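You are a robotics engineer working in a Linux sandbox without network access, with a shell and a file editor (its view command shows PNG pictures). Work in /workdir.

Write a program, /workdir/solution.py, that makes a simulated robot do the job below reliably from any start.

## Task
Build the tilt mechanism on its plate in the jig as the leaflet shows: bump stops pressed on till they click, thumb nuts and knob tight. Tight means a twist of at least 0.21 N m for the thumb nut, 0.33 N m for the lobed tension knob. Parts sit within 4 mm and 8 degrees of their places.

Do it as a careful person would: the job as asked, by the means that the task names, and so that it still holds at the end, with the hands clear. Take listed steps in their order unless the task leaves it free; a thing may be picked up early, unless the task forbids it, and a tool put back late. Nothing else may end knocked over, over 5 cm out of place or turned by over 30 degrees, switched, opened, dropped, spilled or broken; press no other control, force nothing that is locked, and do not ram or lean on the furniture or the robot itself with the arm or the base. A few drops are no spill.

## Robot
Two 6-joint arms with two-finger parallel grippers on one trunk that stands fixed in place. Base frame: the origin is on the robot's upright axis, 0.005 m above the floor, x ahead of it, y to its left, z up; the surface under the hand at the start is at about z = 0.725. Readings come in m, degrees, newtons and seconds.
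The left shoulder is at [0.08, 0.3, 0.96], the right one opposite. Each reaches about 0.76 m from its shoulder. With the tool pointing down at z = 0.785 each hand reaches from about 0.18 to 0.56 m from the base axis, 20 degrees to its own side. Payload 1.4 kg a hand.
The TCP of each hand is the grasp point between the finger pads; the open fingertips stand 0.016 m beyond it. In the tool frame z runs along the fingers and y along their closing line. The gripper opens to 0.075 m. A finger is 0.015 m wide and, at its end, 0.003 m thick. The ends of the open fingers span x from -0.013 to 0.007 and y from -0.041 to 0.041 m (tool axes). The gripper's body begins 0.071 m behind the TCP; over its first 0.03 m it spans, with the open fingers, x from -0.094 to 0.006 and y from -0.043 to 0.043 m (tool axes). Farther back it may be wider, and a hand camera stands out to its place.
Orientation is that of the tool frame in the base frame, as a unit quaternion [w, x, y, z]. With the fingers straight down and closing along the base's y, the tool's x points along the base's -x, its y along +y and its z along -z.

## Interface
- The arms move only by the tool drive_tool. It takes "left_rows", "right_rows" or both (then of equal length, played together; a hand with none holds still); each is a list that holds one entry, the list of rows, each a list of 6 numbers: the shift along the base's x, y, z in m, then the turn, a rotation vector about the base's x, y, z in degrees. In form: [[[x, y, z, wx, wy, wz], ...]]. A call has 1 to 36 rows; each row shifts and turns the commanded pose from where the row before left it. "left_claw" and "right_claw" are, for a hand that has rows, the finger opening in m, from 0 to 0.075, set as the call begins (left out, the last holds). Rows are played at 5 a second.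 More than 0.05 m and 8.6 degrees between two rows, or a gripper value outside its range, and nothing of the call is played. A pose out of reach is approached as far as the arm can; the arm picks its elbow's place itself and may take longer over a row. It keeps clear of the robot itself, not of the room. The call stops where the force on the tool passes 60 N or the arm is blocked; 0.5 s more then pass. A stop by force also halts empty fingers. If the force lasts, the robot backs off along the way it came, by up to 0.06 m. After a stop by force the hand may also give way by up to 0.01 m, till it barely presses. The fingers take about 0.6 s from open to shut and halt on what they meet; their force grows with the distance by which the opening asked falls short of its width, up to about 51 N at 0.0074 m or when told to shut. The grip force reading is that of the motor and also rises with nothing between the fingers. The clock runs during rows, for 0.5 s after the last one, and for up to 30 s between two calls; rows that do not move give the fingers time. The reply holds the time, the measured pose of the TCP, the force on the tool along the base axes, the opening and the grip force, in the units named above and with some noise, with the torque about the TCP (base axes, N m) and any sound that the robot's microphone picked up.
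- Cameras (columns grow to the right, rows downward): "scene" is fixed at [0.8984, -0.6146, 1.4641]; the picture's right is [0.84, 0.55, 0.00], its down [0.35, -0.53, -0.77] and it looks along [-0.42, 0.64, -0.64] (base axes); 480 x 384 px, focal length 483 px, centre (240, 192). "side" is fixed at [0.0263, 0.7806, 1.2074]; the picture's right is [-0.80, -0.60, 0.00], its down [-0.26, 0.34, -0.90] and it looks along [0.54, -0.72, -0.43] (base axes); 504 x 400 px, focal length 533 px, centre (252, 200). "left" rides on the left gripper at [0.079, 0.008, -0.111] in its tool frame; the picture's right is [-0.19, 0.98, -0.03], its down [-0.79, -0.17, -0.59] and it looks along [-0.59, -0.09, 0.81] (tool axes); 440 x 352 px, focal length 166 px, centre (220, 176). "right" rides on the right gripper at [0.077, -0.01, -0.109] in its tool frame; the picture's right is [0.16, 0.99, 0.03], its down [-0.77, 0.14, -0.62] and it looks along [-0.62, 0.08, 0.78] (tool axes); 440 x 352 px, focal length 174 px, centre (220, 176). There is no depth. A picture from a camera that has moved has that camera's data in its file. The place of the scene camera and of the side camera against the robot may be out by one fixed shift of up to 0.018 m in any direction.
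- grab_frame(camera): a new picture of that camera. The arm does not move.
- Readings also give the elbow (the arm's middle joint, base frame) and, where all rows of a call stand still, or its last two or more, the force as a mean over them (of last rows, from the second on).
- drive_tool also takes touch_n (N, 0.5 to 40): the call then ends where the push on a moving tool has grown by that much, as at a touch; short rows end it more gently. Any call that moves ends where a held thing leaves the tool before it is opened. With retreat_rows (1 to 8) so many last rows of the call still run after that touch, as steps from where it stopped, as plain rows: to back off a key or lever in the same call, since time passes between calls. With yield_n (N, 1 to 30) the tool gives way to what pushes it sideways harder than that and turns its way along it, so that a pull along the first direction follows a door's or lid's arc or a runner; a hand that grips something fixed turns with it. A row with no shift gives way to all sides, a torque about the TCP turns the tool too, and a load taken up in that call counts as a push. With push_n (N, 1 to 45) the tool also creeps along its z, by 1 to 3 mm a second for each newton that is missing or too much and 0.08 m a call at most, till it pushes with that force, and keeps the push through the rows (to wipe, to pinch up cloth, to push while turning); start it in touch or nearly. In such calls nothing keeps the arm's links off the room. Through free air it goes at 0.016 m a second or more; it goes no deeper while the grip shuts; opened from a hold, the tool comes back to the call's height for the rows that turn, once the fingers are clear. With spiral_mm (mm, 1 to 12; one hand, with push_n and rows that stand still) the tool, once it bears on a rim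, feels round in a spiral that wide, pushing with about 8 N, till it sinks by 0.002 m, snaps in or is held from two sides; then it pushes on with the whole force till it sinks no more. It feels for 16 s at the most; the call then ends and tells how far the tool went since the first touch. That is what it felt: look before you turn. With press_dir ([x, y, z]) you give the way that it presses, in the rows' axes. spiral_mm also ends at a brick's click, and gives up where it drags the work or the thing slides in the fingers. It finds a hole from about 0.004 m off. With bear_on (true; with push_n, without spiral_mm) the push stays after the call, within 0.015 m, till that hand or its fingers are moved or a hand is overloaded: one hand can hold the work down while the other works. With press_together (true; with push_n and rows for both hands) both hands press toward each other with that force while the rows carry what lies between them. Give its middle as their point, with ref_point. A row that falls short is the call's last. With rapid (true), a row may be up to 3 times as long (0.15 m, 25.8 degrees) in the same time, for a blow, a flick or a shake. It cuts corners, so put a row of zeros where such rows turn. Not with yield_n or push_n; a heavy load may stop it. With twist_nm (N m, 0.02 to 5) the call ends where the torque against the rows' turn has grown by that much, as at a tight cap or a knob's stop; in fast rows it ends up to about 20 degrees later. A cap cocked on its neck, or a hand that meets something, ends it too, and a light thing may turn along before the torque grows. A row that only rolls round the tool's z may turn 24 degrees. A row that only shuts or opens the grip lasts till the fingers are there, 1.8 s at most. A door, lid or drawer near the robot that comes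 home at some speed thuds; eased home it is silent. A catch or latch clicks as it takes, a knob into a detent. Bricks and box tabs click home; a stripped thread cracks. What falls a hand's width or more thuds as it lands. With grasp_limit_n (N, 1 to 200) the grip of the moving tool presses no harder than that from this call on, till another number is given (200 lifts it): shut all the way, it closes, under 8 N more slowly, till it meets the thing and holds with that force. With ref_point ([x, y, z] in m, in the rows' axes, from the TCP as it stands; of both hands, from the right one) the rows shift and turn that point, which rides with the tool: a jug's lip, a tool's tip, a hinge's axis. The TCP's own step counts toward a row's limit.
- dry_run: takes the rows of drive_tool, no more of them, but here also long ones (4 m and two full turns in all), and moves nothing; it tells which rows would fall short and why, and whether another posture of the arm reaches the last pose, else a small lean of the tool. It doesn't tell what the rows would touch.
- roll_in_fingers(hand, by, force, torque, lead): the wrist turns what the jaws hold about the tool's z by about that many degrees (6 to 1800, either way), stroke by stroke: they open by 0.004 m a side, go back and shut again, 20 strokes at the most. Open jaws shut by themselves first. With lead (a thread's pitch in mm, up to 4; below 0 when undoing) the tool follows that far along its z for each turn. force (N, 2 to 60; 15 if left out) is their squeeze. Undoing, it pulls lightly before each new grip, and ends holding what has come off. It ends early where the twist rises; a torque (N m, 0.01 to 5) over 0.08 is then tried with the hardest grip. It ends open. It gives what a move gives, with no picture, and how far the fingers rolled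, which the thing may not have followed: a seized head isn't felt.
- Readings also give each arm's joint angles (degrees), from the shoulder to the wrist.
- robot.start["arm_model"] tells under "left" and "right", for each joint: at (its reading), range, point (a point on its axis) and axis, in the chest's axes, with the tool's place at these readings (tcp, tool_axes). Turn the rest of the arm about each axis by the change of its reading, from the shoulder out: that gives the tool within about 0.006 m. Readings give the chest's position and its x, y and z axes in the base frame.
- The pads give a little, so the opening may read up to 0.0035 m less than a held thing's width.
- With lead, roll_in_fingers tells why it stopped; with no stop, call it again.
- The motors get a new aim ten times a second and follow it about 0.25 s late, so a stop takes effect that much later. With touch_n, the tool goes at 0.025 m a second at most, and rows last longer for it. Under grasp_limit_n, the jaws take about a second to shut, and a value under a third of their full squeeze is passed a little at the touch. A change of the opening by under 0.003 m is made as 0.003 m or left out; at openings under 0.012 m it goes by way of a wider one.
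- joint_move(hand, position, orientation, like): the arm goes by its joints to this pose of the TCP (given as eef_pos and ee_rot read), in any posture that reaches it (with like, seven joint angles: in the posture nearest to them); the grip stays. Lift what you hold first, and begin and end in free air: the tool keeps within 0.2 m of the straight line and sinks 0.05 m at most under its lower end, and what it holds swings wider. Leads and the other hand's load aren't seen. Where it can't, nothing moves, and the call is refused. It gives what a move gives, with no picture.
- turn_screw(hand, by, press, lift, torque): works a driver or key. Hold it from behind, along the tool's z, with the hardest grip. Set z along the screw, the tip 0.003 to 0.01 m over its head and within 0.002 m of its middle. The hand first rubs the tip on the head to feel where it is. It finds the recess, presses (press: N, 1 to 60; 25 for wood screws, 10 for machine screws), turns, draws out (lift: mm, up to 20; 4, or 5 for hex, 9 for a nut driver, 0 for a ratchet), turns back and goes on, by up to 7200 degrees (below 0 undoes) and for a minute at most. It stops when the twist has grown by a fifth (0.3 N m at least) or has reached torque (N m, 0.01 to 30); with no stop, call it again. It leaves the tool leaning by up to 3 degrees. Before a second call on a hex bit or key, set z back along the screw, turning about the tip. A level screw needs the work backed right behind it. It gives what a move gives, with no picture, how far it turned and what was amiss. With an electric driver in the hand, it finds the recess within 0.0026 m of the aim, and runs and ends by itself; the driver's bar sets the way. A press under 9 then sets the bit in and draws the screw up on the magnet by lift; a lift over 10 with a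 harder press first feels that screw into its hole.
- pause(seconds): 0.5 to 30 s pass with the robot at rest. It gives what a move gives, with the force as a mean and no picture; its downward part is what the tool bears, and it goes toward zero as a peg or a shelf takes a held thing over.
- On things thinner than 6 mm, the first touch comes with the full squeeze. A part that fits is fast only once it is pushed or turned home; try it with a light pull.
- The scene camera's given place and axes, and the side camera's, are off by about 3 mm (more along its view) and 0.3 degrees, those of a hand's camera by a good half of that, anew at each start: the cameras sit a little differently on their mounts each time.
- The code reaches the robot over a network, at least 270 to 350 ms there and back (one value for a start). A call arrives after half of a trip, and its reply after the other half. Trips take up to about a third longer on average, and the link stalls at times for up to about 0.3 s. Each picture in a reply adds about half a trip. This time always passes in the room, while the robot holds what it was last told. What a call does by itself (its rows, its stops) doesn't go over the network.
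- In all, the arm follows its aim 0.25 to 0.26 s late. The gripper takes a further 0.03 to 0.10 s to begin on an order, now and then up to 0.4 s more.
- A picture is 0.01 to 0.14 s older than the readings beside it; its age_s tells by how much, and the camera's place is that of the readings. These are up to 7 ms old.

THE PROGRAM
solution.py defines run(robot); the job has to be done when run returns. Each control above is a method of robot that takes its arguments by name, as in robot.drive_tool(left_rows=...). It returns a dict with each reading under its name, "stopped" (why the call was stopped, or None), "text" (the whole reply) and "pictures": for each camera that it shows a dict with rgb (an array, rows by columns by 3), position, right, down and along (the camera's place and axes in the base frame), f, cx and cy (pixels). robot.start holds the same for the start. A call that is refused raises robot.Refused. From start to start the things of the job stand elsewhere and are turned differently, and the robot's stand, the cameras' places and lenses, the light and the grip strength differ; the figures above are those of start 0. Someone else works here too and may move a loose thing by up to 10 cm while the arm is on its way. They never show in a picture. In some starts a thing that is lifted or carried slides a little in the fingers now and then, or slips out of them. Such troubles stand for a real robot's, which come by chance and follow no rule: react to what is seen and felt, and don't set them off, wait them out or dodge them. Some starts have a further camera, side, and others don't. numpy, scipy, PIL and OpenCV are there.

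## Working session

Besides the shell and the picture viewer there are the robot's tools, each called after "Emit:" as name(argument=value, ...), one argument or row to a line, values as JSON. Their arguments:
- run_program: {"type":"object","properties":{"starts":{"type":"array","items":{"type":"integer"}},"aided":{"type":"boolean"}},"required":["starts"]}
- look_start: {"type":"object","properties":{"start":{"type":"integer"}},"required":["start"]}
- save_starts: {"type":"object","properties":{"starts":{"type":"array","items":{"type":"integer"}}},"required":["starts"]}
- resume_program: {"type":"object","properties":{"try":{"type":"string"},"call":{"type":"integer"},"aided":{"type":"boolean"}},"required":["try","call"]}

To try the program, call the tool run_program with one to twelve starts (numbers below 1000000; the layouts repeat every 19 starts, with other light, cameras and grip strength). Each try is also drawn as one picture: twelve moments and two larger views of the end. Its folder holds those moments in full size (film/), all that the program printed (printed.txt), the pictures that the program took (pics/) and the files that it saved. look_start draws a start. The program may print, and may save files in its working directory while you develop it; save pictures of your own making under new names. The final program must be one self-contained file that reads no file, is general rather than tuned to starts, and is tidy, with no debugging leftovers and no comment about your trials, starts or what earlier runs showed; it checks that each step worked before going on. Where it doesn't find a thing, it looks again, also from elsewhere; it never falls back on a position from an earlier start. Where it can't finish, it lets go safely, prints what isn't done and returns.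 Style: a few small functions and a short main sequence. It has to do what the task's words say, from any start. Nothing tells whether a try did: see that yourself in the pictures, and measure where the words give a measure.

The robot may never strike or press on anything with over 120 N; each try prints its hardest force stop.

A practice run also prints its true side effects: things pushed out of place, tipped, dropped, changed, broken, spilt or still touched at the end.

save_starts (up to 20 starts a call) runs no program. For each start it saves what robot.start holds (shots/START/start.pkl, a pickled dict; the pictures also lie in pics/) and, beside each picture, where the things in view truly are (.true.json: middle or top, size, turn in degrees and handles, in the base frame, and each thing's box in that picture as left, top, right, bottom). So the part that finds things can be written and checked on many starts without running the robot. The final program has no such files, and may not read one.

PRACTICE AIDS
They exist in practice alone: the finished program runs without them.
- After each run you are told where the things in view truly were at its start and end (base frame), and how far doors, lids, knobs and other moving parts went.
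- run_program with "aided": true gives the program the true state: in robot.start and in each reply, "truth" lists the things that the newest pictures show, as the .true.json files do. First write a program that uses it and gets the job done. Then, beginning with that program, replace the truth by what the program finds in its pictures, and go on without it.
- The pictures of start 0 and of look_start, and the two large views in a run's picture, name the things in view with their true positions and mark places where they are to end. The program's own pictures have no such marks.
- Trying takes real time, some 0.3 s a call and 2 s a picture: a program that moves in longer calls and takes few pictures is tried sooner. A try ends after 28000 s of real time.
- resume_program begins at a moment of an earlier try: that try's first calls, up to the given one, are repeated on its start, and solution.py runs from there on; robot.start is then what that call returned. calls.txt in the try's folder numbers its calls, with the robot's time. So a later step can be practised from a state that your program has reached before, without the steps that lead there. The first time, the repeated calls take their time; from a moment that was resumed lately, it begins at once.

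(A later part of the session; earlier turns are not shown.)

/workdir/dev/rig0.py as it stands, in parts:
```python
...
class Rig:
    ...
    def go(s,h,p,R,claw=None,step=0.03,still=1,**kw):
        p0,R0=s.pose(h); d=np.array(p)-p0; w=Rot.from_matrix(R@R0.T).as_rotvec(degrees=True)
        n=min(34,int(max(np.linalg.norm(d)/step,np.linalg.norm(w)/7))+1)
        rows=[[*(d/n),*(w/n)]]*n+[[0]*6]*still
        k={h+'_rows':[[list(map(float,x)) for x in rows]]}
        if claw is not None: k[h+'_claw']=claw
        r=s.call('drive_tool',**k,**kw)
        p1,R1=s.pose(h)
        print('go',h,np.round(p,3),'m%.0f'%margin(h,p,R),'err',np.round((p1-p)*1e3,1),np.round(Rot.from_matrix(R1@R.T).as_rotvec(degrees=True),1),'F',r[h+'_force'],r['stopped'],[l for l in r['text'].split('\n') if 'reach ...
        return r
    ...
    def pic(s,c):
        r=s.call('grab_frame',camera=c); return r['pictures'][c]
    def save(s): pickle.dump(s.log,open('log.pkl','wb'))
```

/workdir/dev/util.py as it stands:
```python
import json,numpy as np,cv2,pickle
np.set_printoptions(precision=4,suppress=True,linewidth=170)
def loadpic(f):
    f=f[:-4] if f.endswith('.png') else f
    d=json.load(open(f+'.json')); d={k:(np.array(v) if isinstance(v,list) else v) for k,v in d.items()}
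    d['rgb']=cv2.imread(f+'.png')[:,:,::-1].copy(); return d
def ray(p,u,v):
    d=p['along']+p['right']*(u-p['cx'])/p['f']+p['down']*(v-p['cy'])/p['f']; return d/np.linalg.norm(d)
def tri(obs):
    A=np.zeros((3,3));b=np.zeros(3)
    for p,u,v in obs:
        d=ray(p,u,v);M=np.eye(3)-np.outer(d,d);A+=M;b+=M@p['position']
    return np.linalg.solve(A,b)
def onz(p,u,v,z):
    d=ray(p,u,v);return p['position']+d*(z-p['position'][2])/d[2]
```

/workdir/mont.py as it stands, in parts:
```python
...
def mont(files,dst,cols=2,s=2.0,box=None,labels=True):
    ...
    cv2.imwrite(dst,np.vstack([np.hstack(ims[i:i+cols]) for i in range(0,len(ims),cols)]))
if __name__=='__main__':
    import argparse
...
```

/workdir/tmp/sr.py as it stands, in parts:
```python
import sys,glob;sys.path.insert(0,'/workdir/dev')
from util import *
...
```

```bash
cd /workdir
python3 - <<'E'
import sys,glob;sys.path.insert(0,'/workdir');from mont import *
fs=sorted(glob.glob('/workdir/runs/005_start3/pics/0*_left.png'))[1:]
print([f[-12:-9] for f in fs])
mont([fs[i] for i in (2,3,4,6,7,9,10,13)],'/workdir/tmp/a.png',2,2.2,box=(0,0,440,210))
E
```

```text
['003', '006', '008', '011', '013', '016', '018', '021', '023', '026', '028', '031', '033', '036', '038', '041']
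```

View /workdir/tmp/a.png

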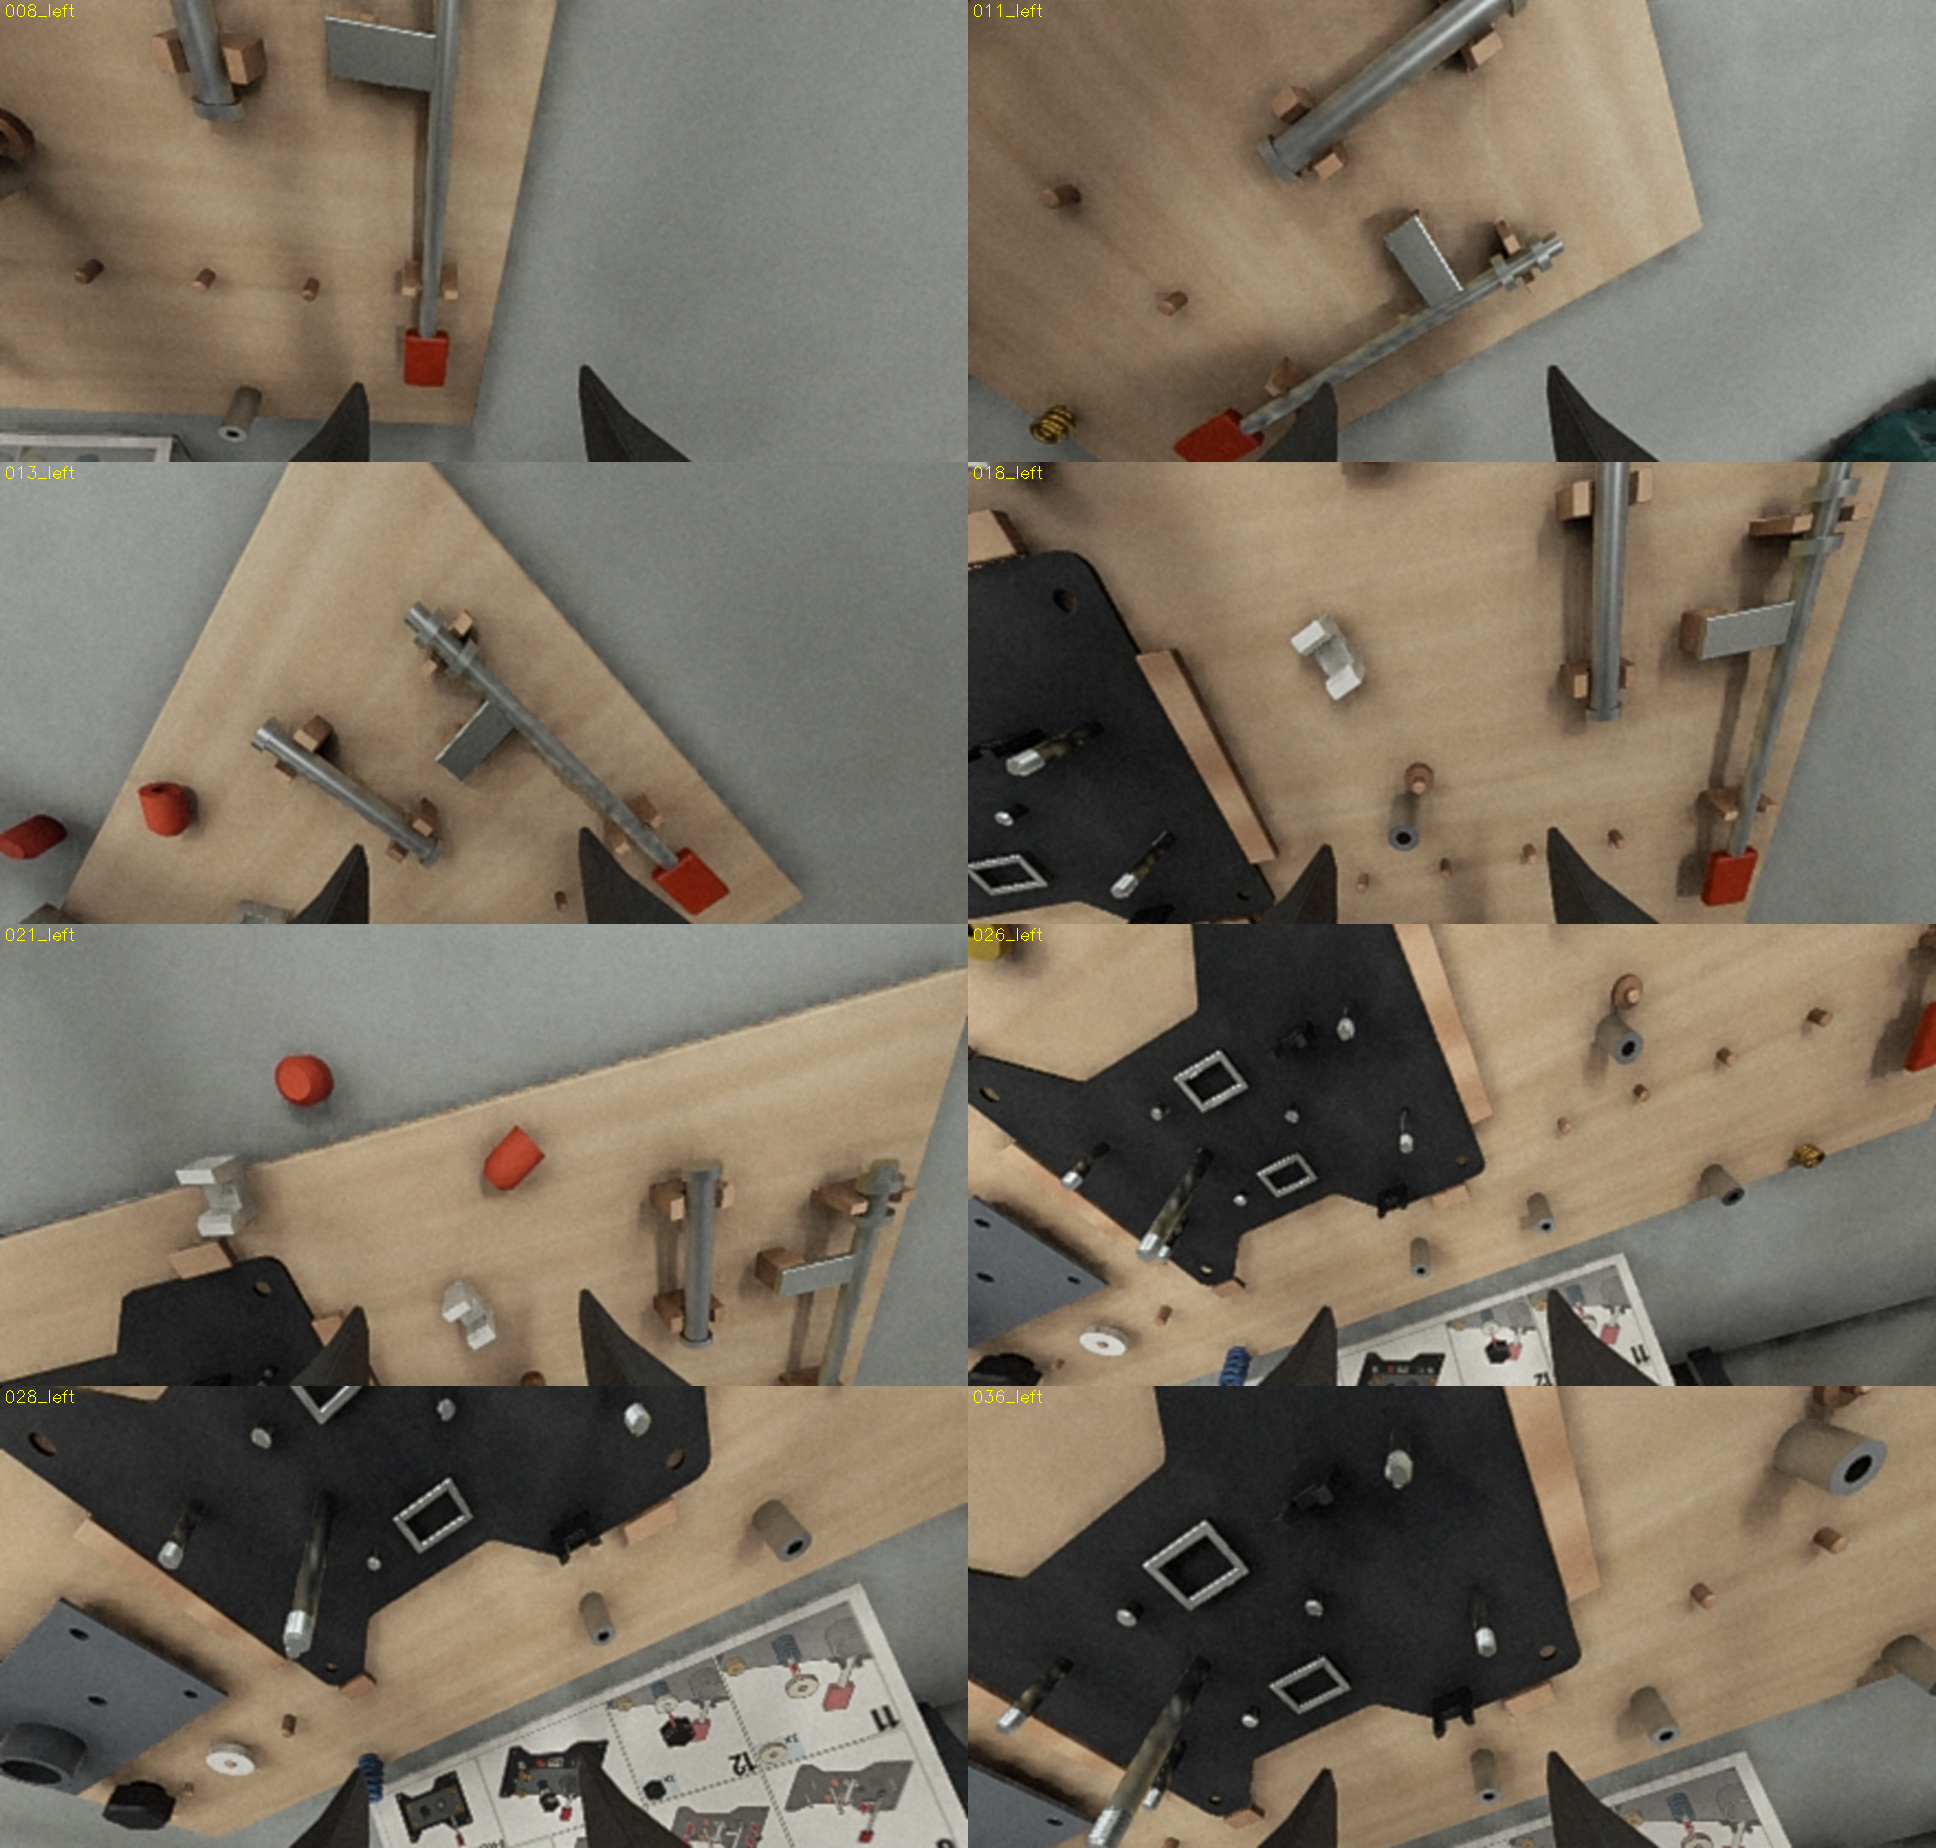

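```bash
cd /workdir; python3 - <<'E'
import sys,glob;sys.path.insert(0,'/workdir');from mont import *
fs=sorted(glob.glob('/workdir/runs/005_start3/pics/0*_right.png'))[1:]
print([f[-13:-10] for f in fs])
mont([fs[i] for i in (1,2,3,5,6,10)],'/workdir/tmp/a.png',2,2.2,box=(0,0,440,200))
E
```

```text
['046', '049', '051', '053', '056', '059', '061', '063', '066', '069', '071', '074']
```

View /workdir/tmp/a.png

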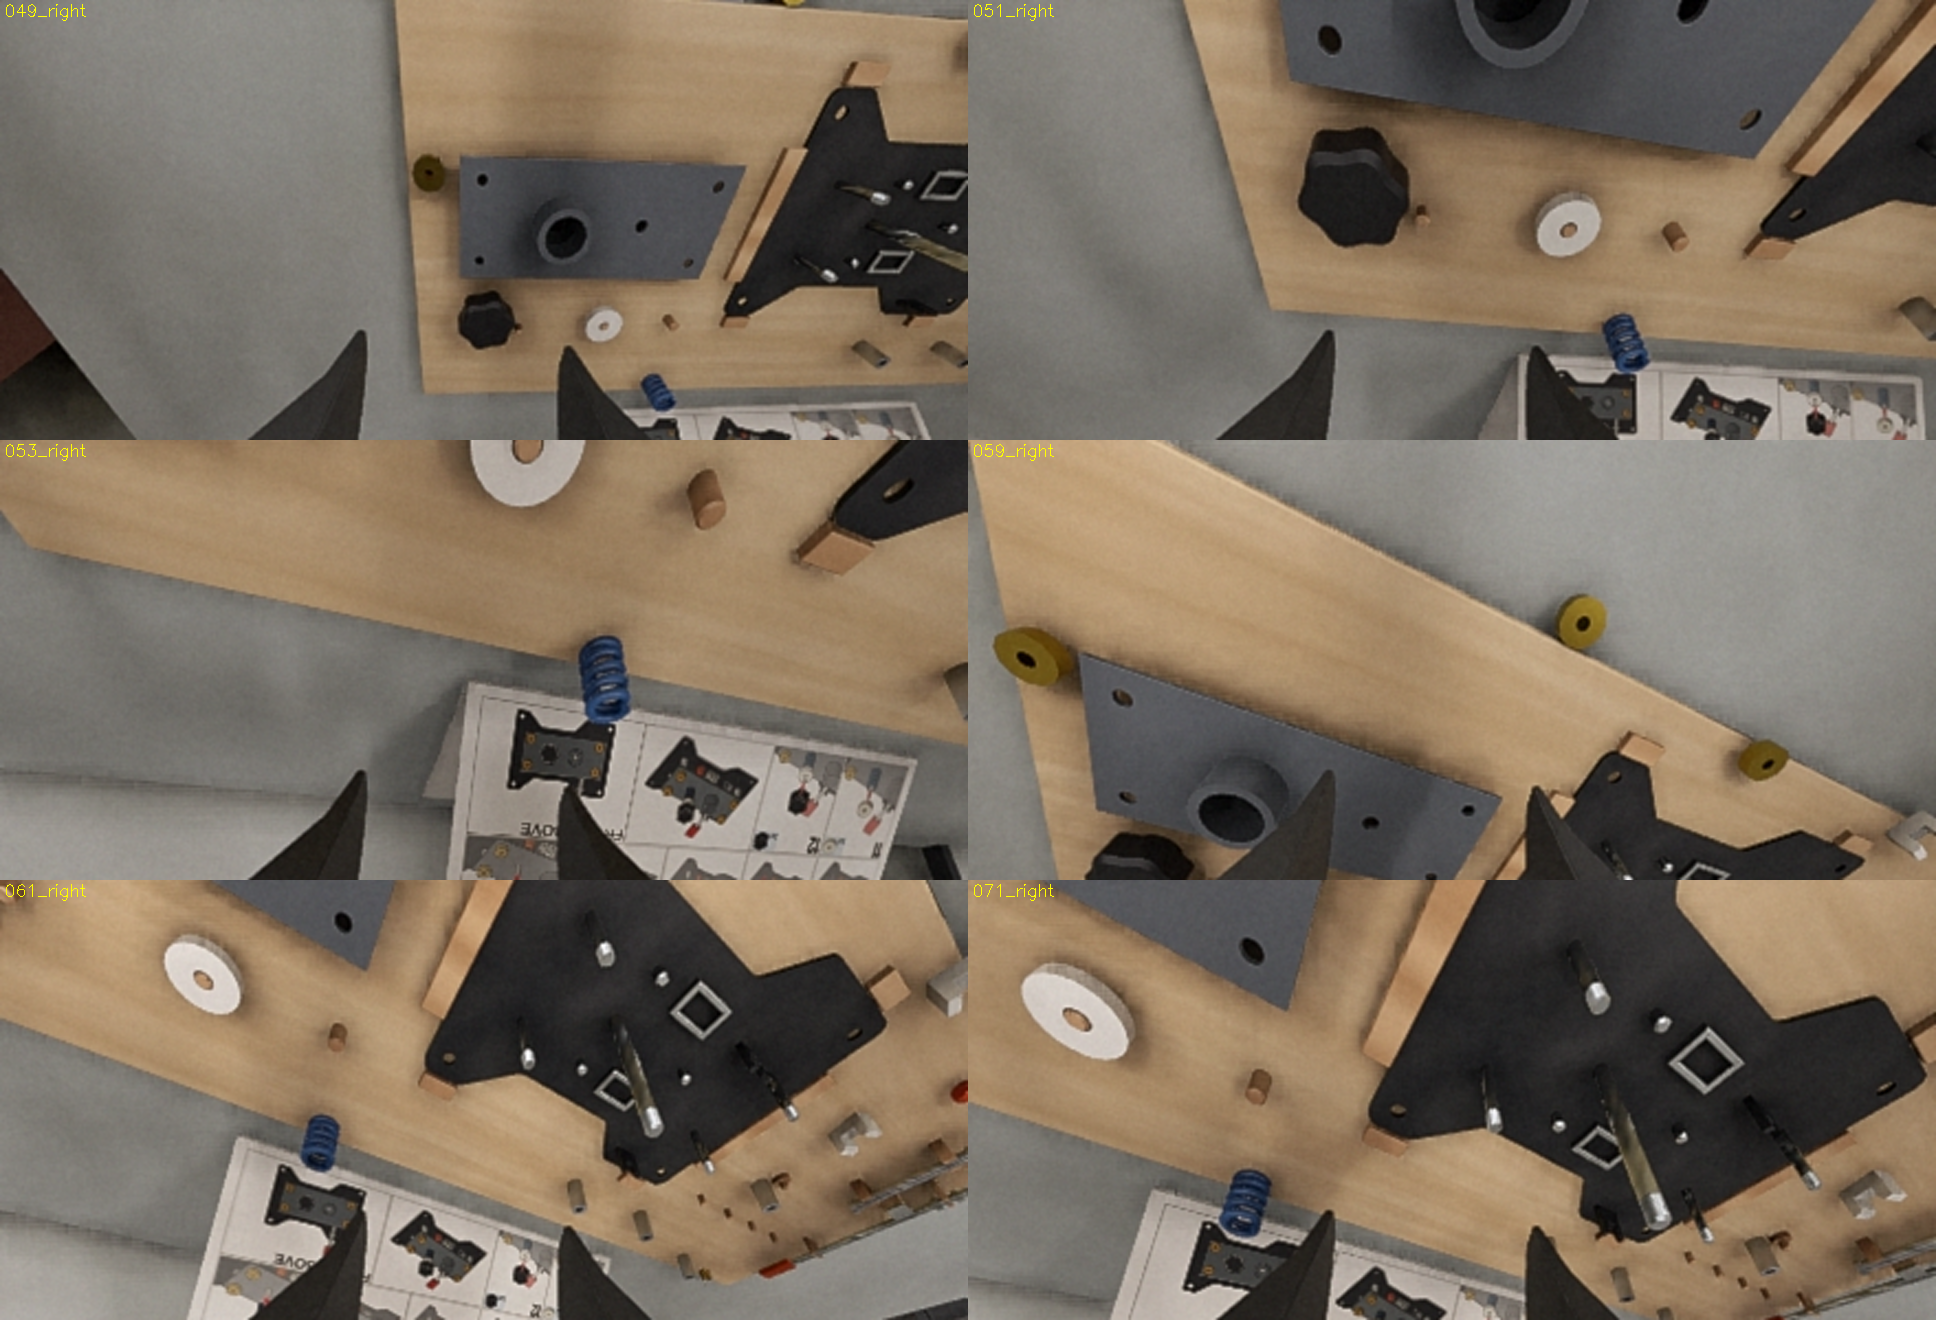

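```bash
cd /workdir; cat >> dev/util.py <<'E'
import glob
def truth(i):
    seen={}
    for f in glob.glob(f'/workdir/shots/{i}/pics/*.true.json'):
        for t in json.load(open(f))['things']: seen[(t['name'],tuple(t['centre']))]=t
    return list(seen.values())
def true_board(i):
    "rough board frame from the truth: origin, yaw, scale"
    T={t['name']:t for t in truth(i)}
    s=(T['mechanism cover']['size'][0]+T['height lever rod']['size'][1])/(0.190+0.1776)
    yaw=np.radians(T['height lever rod']['yaw']+90); c,sn=np.cos(yaw),np.sin(yaw); R=np.array([[c,-sn,0],[sn,c,0],[0,0,1]])
    o=np.array(T['height lever rod']['centre'])-R@np.array([0.035,0.342,0.0185])*s
    return o,R,s
E
cat > tmp/ortho.py <<'E'
import sys,glob;sys.path.insert(0,'/workdir/dev')
from util import *
K=2000;x0,x1,y0,y1=-.18,.18,-.43,.43
W,H=int((y1-y0)*K),int((x1-x0)*K)
vv,uu=np.mgrid[:H,:W]
def ortho(p,o,R,s,z=0):
    P=np.stack([x1-vv/K,y1-uu/K,0*vv+z],-1)*s@R.T+o-p['position']
    d=P@p['along']
    return cv2.remap(p['rgb'],(p['cx']-.5+p['f']*(P@p['right'])/d).astype('f4'),(p['cy']-.5+p['f']*(P@p['down'])/d).astype('f4'),cv2.INTER_CUBIC)
ims=[]
for i in (9,1,3,5,6,11,13,14,18,0,8,12,7):
    p=loadpic(f'shots/{i}/pics/000_scene');im=ortho(p,*true_board(i)).astype('f4')
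    im/=np.median(im[100:600,200:1500].reshape(-1,3),0)
    if ims:
        f=lambda a:cv2.resize(cv2.GaussianBlur(np.clip(a[...,0],0,1),(0,0),5),None,fx=.25,fy=.25,interpolation=cv2.INTER_AREA)
        M=np.eye(2,3,dtype='f4');m=np.zeros((H//4,W//4),'u1');m[20:160,130:300]=1
        sh,_=cv2.phaseCorrelate(f(ims[0])[20:160,130:300],f(im)[20:160,130:300]);M[:,2]=sh
        _,M=cv2.findTransformECC(f(ims[0]),f(im),M,cv2.MOTION_AFFINE,(3,100,1e-6),m,1)
        M[:,2]*=4; print(i,M.ravel())
        im=cv2.warpAffine(im,M,(W,H),flags=cv2.WARP_INVERSE_MAP)
    ims.append(im)
out=np.clip(np.median(ims,0)*[190,160,110],0,255).astype('u1')[...,::-1].copy()
for x in np.arange(-.15,.151,.05):
    v=int((x1-x)*K);cv2.line(out,(0,v),(W,v),(255,255,0),1);cv2.putText(out,'%.0f'%(x*1000),(0,v),0,.5,(0,0,255))
for y in np.arange(-.4,.401,.05):
    u=int((y1-y)*K);cv2.line(out,(u,0),(u,H),(255,255,0),1);cv2.putText(out,'%.0f'%(y*1000),(u,12),0,.5,(0,0,255))
cv2.imwrite('tmp/a.png',out)
E
python3 tmp/ortho.py
```

```text
1 [  0.9979  -0.0084 -11.6257  -0.0001   0.9937 -10.1049]
3 [  0.9937   0.0143 -19.2808  -0.0129   0.9899  26.6197]
5 [ 0.9989  0.0053 -0.0955 -0.0015  0.9941  9.808 ]
6 [ 0.988   0.0009 27.3417 -0.002   1.0012 35.202 ]
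11 [  0.9874   0.0061 -17.4704  -0.0106   0.9888  38.2463]
13 [ 1.0027 -0.0002 -0.4682 -0.001   1.0055 41.8212]
14 [ 0.8869 -0.1623 94.9515 -0.01    1.0062 47.2588]
18 [  0.9883  -0.0046 -15.9316  -0.0003   0.9797  50.9794]
0 [  0.9968  -0.0241 -13.0874  -0.0038   1.0006  48.7612]
8 [  0.9953  -0.0056   2.1206   0.0344   0.9503 -32.6383]
12 [  0.991    0.0211 -22.7917  -0.0121   0.9989  19.118 ]
7 [ 0.9832 -0.1075 -4.6808 -0.0043  0.9913  6.8417]
```

View /workdir/tmp/a.png

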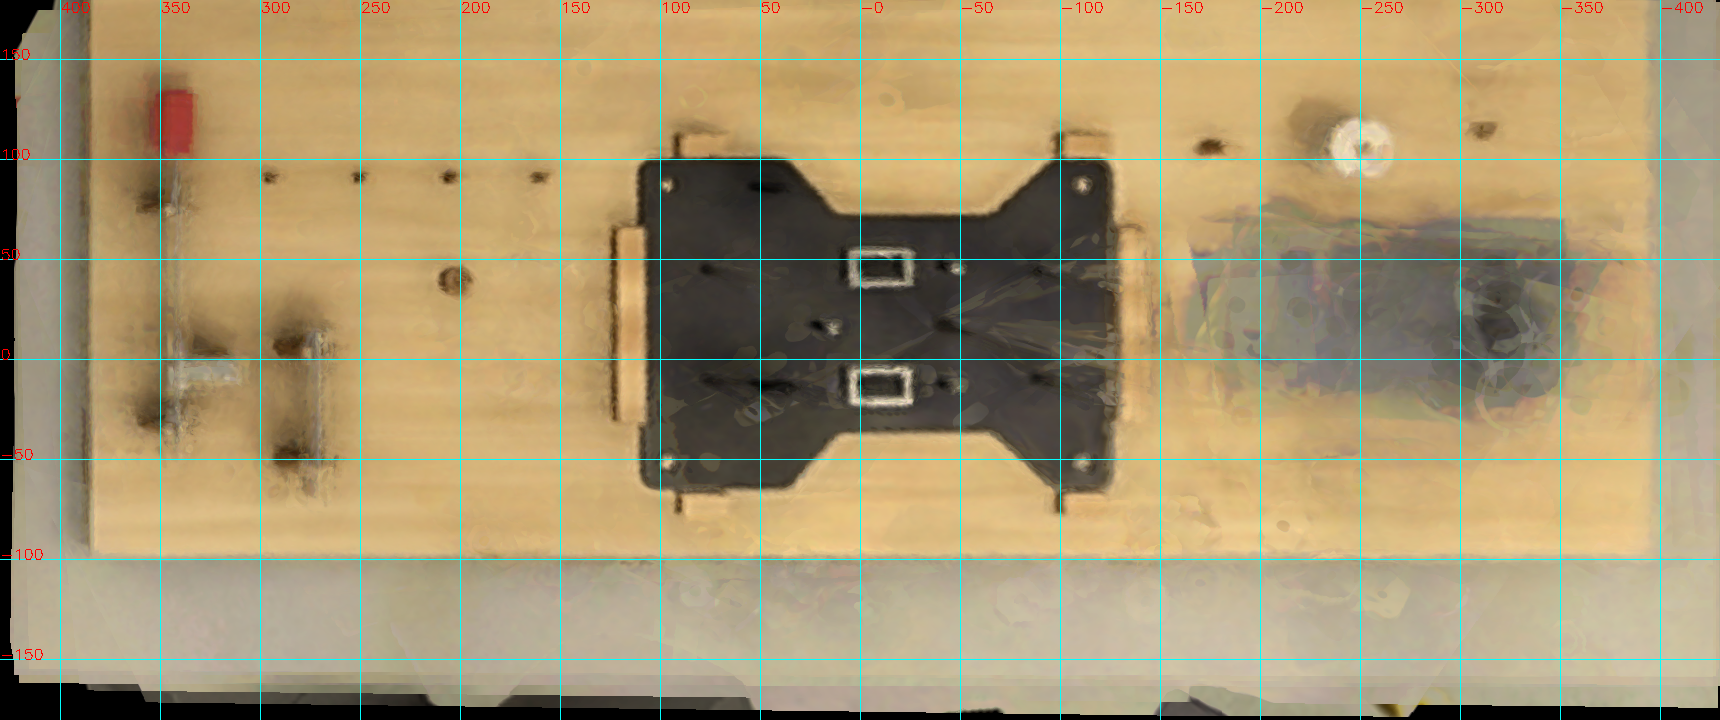

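```bash
cd /workdir; cat > dev/ba.py <<'E'
import sys,glob,pickle;sys.path.insert(0,'/workdir/dev')
from util import *
from scipy.spatial.transform import Rotation as Rot
from scipy.ndimage import gaussian_filter1d
G0=dict(T=4.,px=82.5,py=117.5,wx=54.5,a1=43.,a2=21.,b1=-60.,b2=-92.,bx0=-116.5,bx1=176.,by0=-390.,by1=390.,bt=12.)
def segs(G):
    "p0,p1,kind(0 plate,1 board),ztop,zbot,n ; outward normal is right of p0->p1"
    g=type('g',(),G);S=[]
    def add(a,b,t0,t1,kind,n,flip):
        a,b=np.array(a,float),np.array(b,float);a,b=a+(b-a)*t0,a+(b-a)*t1
        if flip: a,b=b*[-1,1],a*[-1,1]
        S.append((a,b,kind,n))
    for f in (0,1):
        add((g.px,g.a1),(g.px,g.py),.04,.36,0,8,f)
        add((g.wx,g.a2),(g.px,g.a1),.08,.92,0,10,f)
        add((g.wx,g.b1),(g.wx,g.a2),.04,.96,0,22,f)
        add((g.px,g.b2),(g.wx,g.b1),.08,.92,0,12,f)
        add((g.px,g.py),(0,g.py),.12,.36,0,7,f)
        add((0,-g.py),(g.px,-g.py),.64,.88,0,7,f)
    add((g.bx1,g.by0),(g.bx1,g.by1),.005,.995,1,100,0);add((g.bx0,g.by1),(g.bx0,g.by0),.005,.995,1,100,0)
    add((g.bx1,g.by1),(g.bx0,g.by1),.01,.99,1,40,0);add((g.bx0,g.by0),(g.bx1,g.by0),.01,.99,1,40,0)
    P=[];D=[];K=[];I=[]
    for i,(a,b,k,n) in enumerate(S):
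        for t in np.linspace(0,1,n): P.append([*(a+(b-a)*t),g.T if k==0 else 0]);D.append([*(b-a)/np.linalg.norm(b-a),0]);K.append(k);I.append(i)
    return np.array(P)*1e-3,np.array(D),np.array(K),np.array(I)
def sil(G,c):
    P,D,K,I=segs(G);N=np.c_[D[:,1],-D[:,0],0*D[:,0]]
    face=((c-P)*N).sum(1)>0
    P=P.copy();P[face&(K==0),2]=0;P[face&(K==1),2]=-G['bt']*1e-3
    return P,D,N,K,I
def proj(v,P,R=None,c=None):
    R=v['R'] if R is None else R;c=v['c'] if c is None else c
    q=(P-c)@R.T;return q[...,:2]/np.maximum(q[...,2:],1e-3)*v['f']+[v['cx']-.5,v['cy']-.5],q[...,2]
def prep(v):
    a=v['rgb'].astype('f4');v['ch']=[a[...,0],a[...,0]-a[...,2]]
    v['wood']=np.clip((a[...,0]-a[...,2])/(a[...,0]+a[...,2]+40)/.2,0,1)
def measure(v,G,L):
    P,D,N,K,I=sil(G,v['c']);u,z=proj(v,P);t=proj(v,P+D*1e-3)[0]-u;t/=np.linalg.norm(t,axis=1)[:,None]+1e-9
    n=np.c_[t[:,1],-t[:,0]];n*=np.sign(((proj(v,P+N*1e-3)[0]-u)*n).sum(1))[:,None]
    H,W=v['rgb'].shape[:2]
    ok=(z>.03)&(u[:,0]>3)&(u[:,0]<W-4)&(u[:,1]>3)&(u[:,1]<H-4)
    if v['hand']: ok&=(u[:,1]<150)|((np.abs(u[:,0]-220)>150)&(u[:,1]<190))
    idx=np.where(ok)[0]
    if len(idx)<10: return idx[:0],u[:0],n[:0],z[:0]
    u,n,t,K=u[idx],n[idx],t[idx],K[idx]
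    st=.5 if L<6 else 1;sg=.8 if L<6 else 2.5
    s=np.arange(-L-3*sg,L+3*sg+.01,st)
    def prof(im): return sum(cv2.remap(im,*[(u[:,None,k]+n[:,None,k]*s+t[:,None,k]*o).astype('f4') for k in(0,1)],cv2.INTER_CUBIC if L<6 else cv2.INTER_LINEAR,borderMode=cv2.BORDER_REPLICATE) for o in(-1,0,1))/3
    if L<6: pr=np.where(K[:,None]==0,prof(v['ch'][0])/100,-prof(v['ch'][1])/50)
    else: pr=prof(v['wood'])*np.where(K==0,1,-1)[:,None]
    g=gaussian_filter1d(pr,sg/st,axis=1,order=1)/st*sg*2.5
    m=np.abs(s)<=L;gg=np.where(m,g*(1-.3*(s/L)**2),-9);j=gg.argmax(1);r=np.arange(len(j))
    a,b,c=g[r,j-1],g[r,j],g[r,j+1];d=s[j]+st*np.clip(.5*(a-c)/np.minimum(a-2*b+c,-1e-9),-1,1)
    good=(b>.25)&(b>=a)&(b>=c)
    return idx[good],(u+n*d[:,None])[good],n[good],np.where(K==0,1,.6)[good]
def track(v,G,sp=.01,sr=.07,sched=(40,30,20,12,8,5,3,2.5)):
    R0,c0=v['R'].copy(),v['c'].copy()
    for L in sched:
        idx,m,n,w=measure(v,G,L)
        if len(idx)<10: v['n']=0;v['rms']=9;return
        P=sil(G,v['c'])[0][idx]
        for it in range(5):
            q=(P-v['c'])@v['R'].T;u=proj(v,P)[0];r=((u-m)*n).sum(1)
            gq=np.c_[n,-(n*q[:,:2]).sum(1)/q[:,2]]*v['f']/q[:,2:]
            gw=gq@v['R'];J=np.c_[-gw,np.cross(gw,P-v['c'])]
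            sc=max(L/6,.4);W=w/(1+(r/sc)**2)/sc**2
            e=np.r_[v['c']-c0,Rot.from_matrix(v['R'].T@R0).as_rotvec()];Pi=np.diag([sp**-2]*3+[sr**-2]*3)
            d=-np.linalg.solve(J.T@(J*W[:,None])+Pi,J.T@(W*r)+Pi@e)
            v['c']=v['c']+d[:3];v['R']=v['R']@Rot.from_rotvec(d[3:]).as_matrix().T
    v['n']=int((np.abs(r)<.7).sum());v['np']=int(((np.abs(r)<.7)&(w==1)).sum());v['rms']=np.median(np.abs(r));v['H']=J.T@(J*W[:,None]);v['tot']=len(r)
def load_run(run,start):
    o,Rb,s=true_board(start);o=o+Rb@[.0175,-.007,0]*s*0
    log=[l for l in pickle.load(open(run+'/log.pkl','rb'))]
    fs=sorted(f for f in glob.glob(run+'/pics/*.png') if '/000_' not in f);V=[];k=0
    for l in log:
        if l[0] in('start','drive_tool'): last=l[-1]
        if l[0]=='grab_frame':
            v=loadpic(fs[k]);v['file']=fs[k];k+=1;v['name']=l[1]['camera'];v['hand']=v['name'] in('left','right');v['read']=last
            v['Rr']=np.array([v['right'],v['down'],v['along']]);v['Rr']=Rot.from_matrix(v['Rr']).as_matrix()
            v['R']=v['Rr']@Rb;v['c']=Rb.T@(v['position']-o)/s;v['start']=start;prep(v);V.append(v)
    return V,(o,Rb,s)
def draw(v,G,s=2):
    im=cv2.resize(v['rgb'][...,::-1],None,fx=s,fy=s,interpolation=cv2.INTER_CUBIC)
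    u,z=proj(v,sil(G,v['c'])[0])
    for p in u[z>.02]:
        if np.abs(p).max()<2000: cv2.circle(im,tuple(((p+.5)*s*16-8).astype(int)),16,(0,255,0),-1,cv2.LINE_AA,4)
    cv2.putText(im,v['file'][-22:]+' %d %.2f'%(v['n'],v['rms']),(4,16),0,.5,(0,255,255));return im
if __name__=='__main__':
    sys.path.insert(0,'/workdir');from mont import mont
    V,B=load_run('/workdir/runs/005_start3',3)
    for v in V: track(v,G0);print(v['file'][-14:],v['n'],v['tot'],round(v['rms'],2))
    mont([draw(v,G0,1)[:210] for v in V if v['hand']],'/workdir/tmp/a.png',4,1)
E
python3 dev/ba.py | paste - - - -
```

```text
s/003_left.png 60 64 0.14	s/006_left.png 74 74 0.09	s/008_left.png 24 24 0.07	s/011_left.png 22 22 0.05
s/013_left.png 46 46 0.08	s/016_left.png 50 50 0.08	s/018_left.png 23 23 0.08	s/021_left.png 73 77 0.13
s/023_left.png 55 57 0.12	s/026_left.png 111 126 0.19	s/028_left.png 93 107 0.12	s/031_left.png 83 97 0.21
s/033_left.png 139 146 0.13	s/036_left.png 52 55 0.07	s/038_left.png 75 81 0.1	s/041_left.png 125 128 0.24
/043_scene.png 344 350 0.1	s/044_side.png 292 296 0.1	/046_right.png 109 118 0.14	/049_right.png 151 152 0.09
/051_right.png 88 88 0.07	/053_right.png 76 76 0.07	/056_right.png 30 30 0.04	/059_right.png 86 86 0.07
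/061_right.png 151 169 0.12	/063_right.png 113 116 0.1	/066_right.png 148 154 0.12	/069_right.png 134 145 0.12
/071_right.png 106 119 0.13	/074_right.png 146 157 0.14		
```

View /workdir/tmp/a.png

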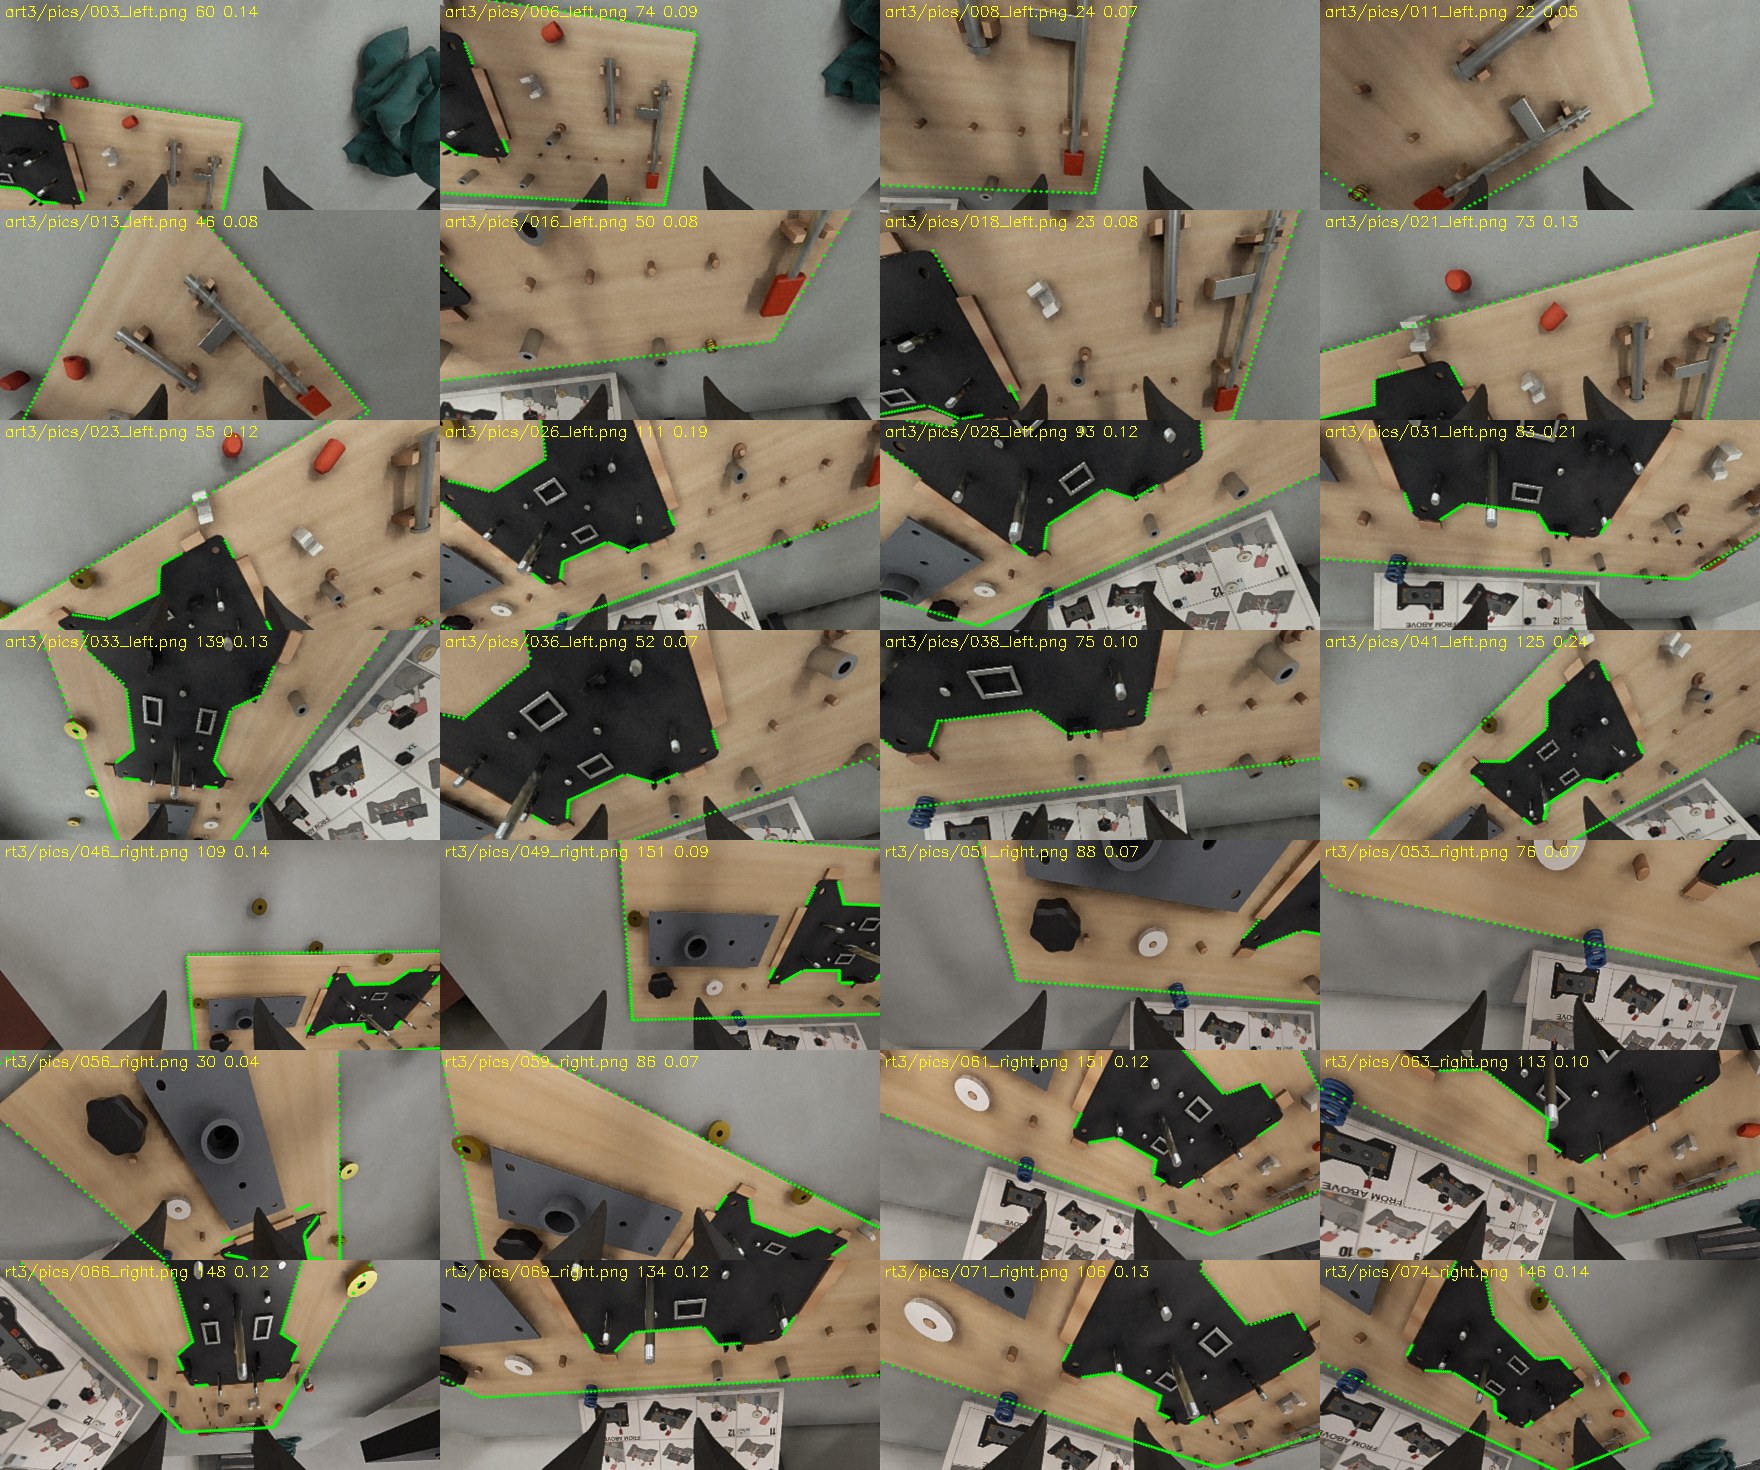

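```bash
cd /workdir; cat > tmp/ba2.py <<'E'
import sys;sys.path.insert(0,'/workdir/dev')
from ba import *
V=[];B={}
for st in (0,3,7,9,13,16):
    v,B[st]=load_run(f'/workdir/runs/005_start{st}',st);V+=v
G=dict(G0);keys=[k for k in G if k!='py']
for v in V: track(v,G)
for it in range(5):
    A=np.zeros((len(keys)+2,)*2);b=np.zeros(len(keys)+2)
    for v in V:
        if v['n']<60 or v['np']<20: continue
        idx,m,n,w=measure(v,G,2.5);P=sil(G,v['c'])[0][idx];r=((proj(v,P)[0]-m)*n).sum(1)
        q=(P-v['c'])@v['R'].T;gq=np.c_[n,-(n*q[:,:2]).sum(1)/q[:,2]]*v['f']/q[:,2:];gw=gq@v['R'];J=np.c_[-gw,np.cross(gw,P-v['c'])]
        JG=np.array([((sil({**G,k:G[k]+.01},v['c'])[0][idx]-P)*gw).sum(1)/.01 for k in keys]+[w==1,w!=1]).T
        W=w/(1+(r/.4)**2);Hi=np.linalg.inv(J.T@(J*W[:,None])+np.eye(6)*1);C=JG.T@(J*W[:,None])
        A+=JG.T@(JG*W[:,None])-C@Hi@C.T;b+=JG.T@(W*r)-C@Hi@(J.T@(W*r))
    d=-np.linalg.solve(A+np.eye(len(A))*1e-2,b);print('bias',d[-2:]);d=-np.linalg.solve(A[:-2,:-2]+np.eye(len(keys))*1e-2,b[:-2])
    for k,x in zip(keys,d): G[k]+=x
    for v in V: track(v,G,sp=.03,sr=.2,sched=(5,2.5,2.5))
    print({k:round(float(x),2) for k,x in G.items()},np.median([v['rms'] for v in V]))
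for v in V: v.pop('ch');v.pop('wood')
pickle.dump((V,B,G),open('tmp/ba.pkl','wb'))
E
time python3 tmp/ba2.py
```

```text
bias [-0.1463 -0.1625]
{'T': 3.8, 'px': 82.95, 'py': 117.5, 'wx': 54.66, 'a1': 44.93, 'a2': 20.02, 'b1': -59.15, 'b2': -90.58, 'bx0': -117.28, 'bx1': 175.71, 'by0': -391.73, 'by1': 391.68, 'bt': 10.79} 0.07600792541812394
bias [-0.1439 -0.1781]
{'T': 3.74, 'px': 83.09, 'py': 117.5, 'wx': 54.69, 'a1': 45.41, 'a2': 19.74, 'b1': -58.98, 'b2': -90.4, 'bx0': -117.44, 'bx1': 175.65, 'by0': -391.93, 'by1': 392.01, 'bt': 10.63} 0.07111504201840493
bias [-0.1456 -0.1802]
{'T': 3.73, 'px': 83.12, 'py': 117.5, 'wx': 54.7, 'a1': 45.51, 'a2': 19.67, 'b1': -58.94, 'b2': -90.37, 'bx0': -117.49, 'bx1': 175.65, 'by0': -391.99, 'by1': 392.09, 'bt': 10.57} 0.07110701958726212
bias [-0.1459 -0.1811]
{'T': 3.73, 'px': 83.13, 'py': 117.5, 'wx': 54.7, 'a1': 45.54, 'a2': 19.65, 'b1': -58.94, 'b2': -90.36, 'bx0': -117.51, 'bx1': 175.65, 'by0': -392.01, 'by1': 392.11, 'bt': 10.57} 0.06963470638873556
bias [-0.1445 -0.182 ]
{'T': 3.72, 'px': 83.14, 'py': 117.5, 'wx': 54.7, 'a1': 45.55, 'a2': 19.65, 'b1': -58.93, 'b2': -90.37, 'bx0': -117.51, 'bx1': 175.66, 'by0': -392.02, 'by1': 392.14, 'bt': 10.57} 0.0703024337444769
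real	0m50.218s
user	0m49.690s
sys	0m0.560s
```

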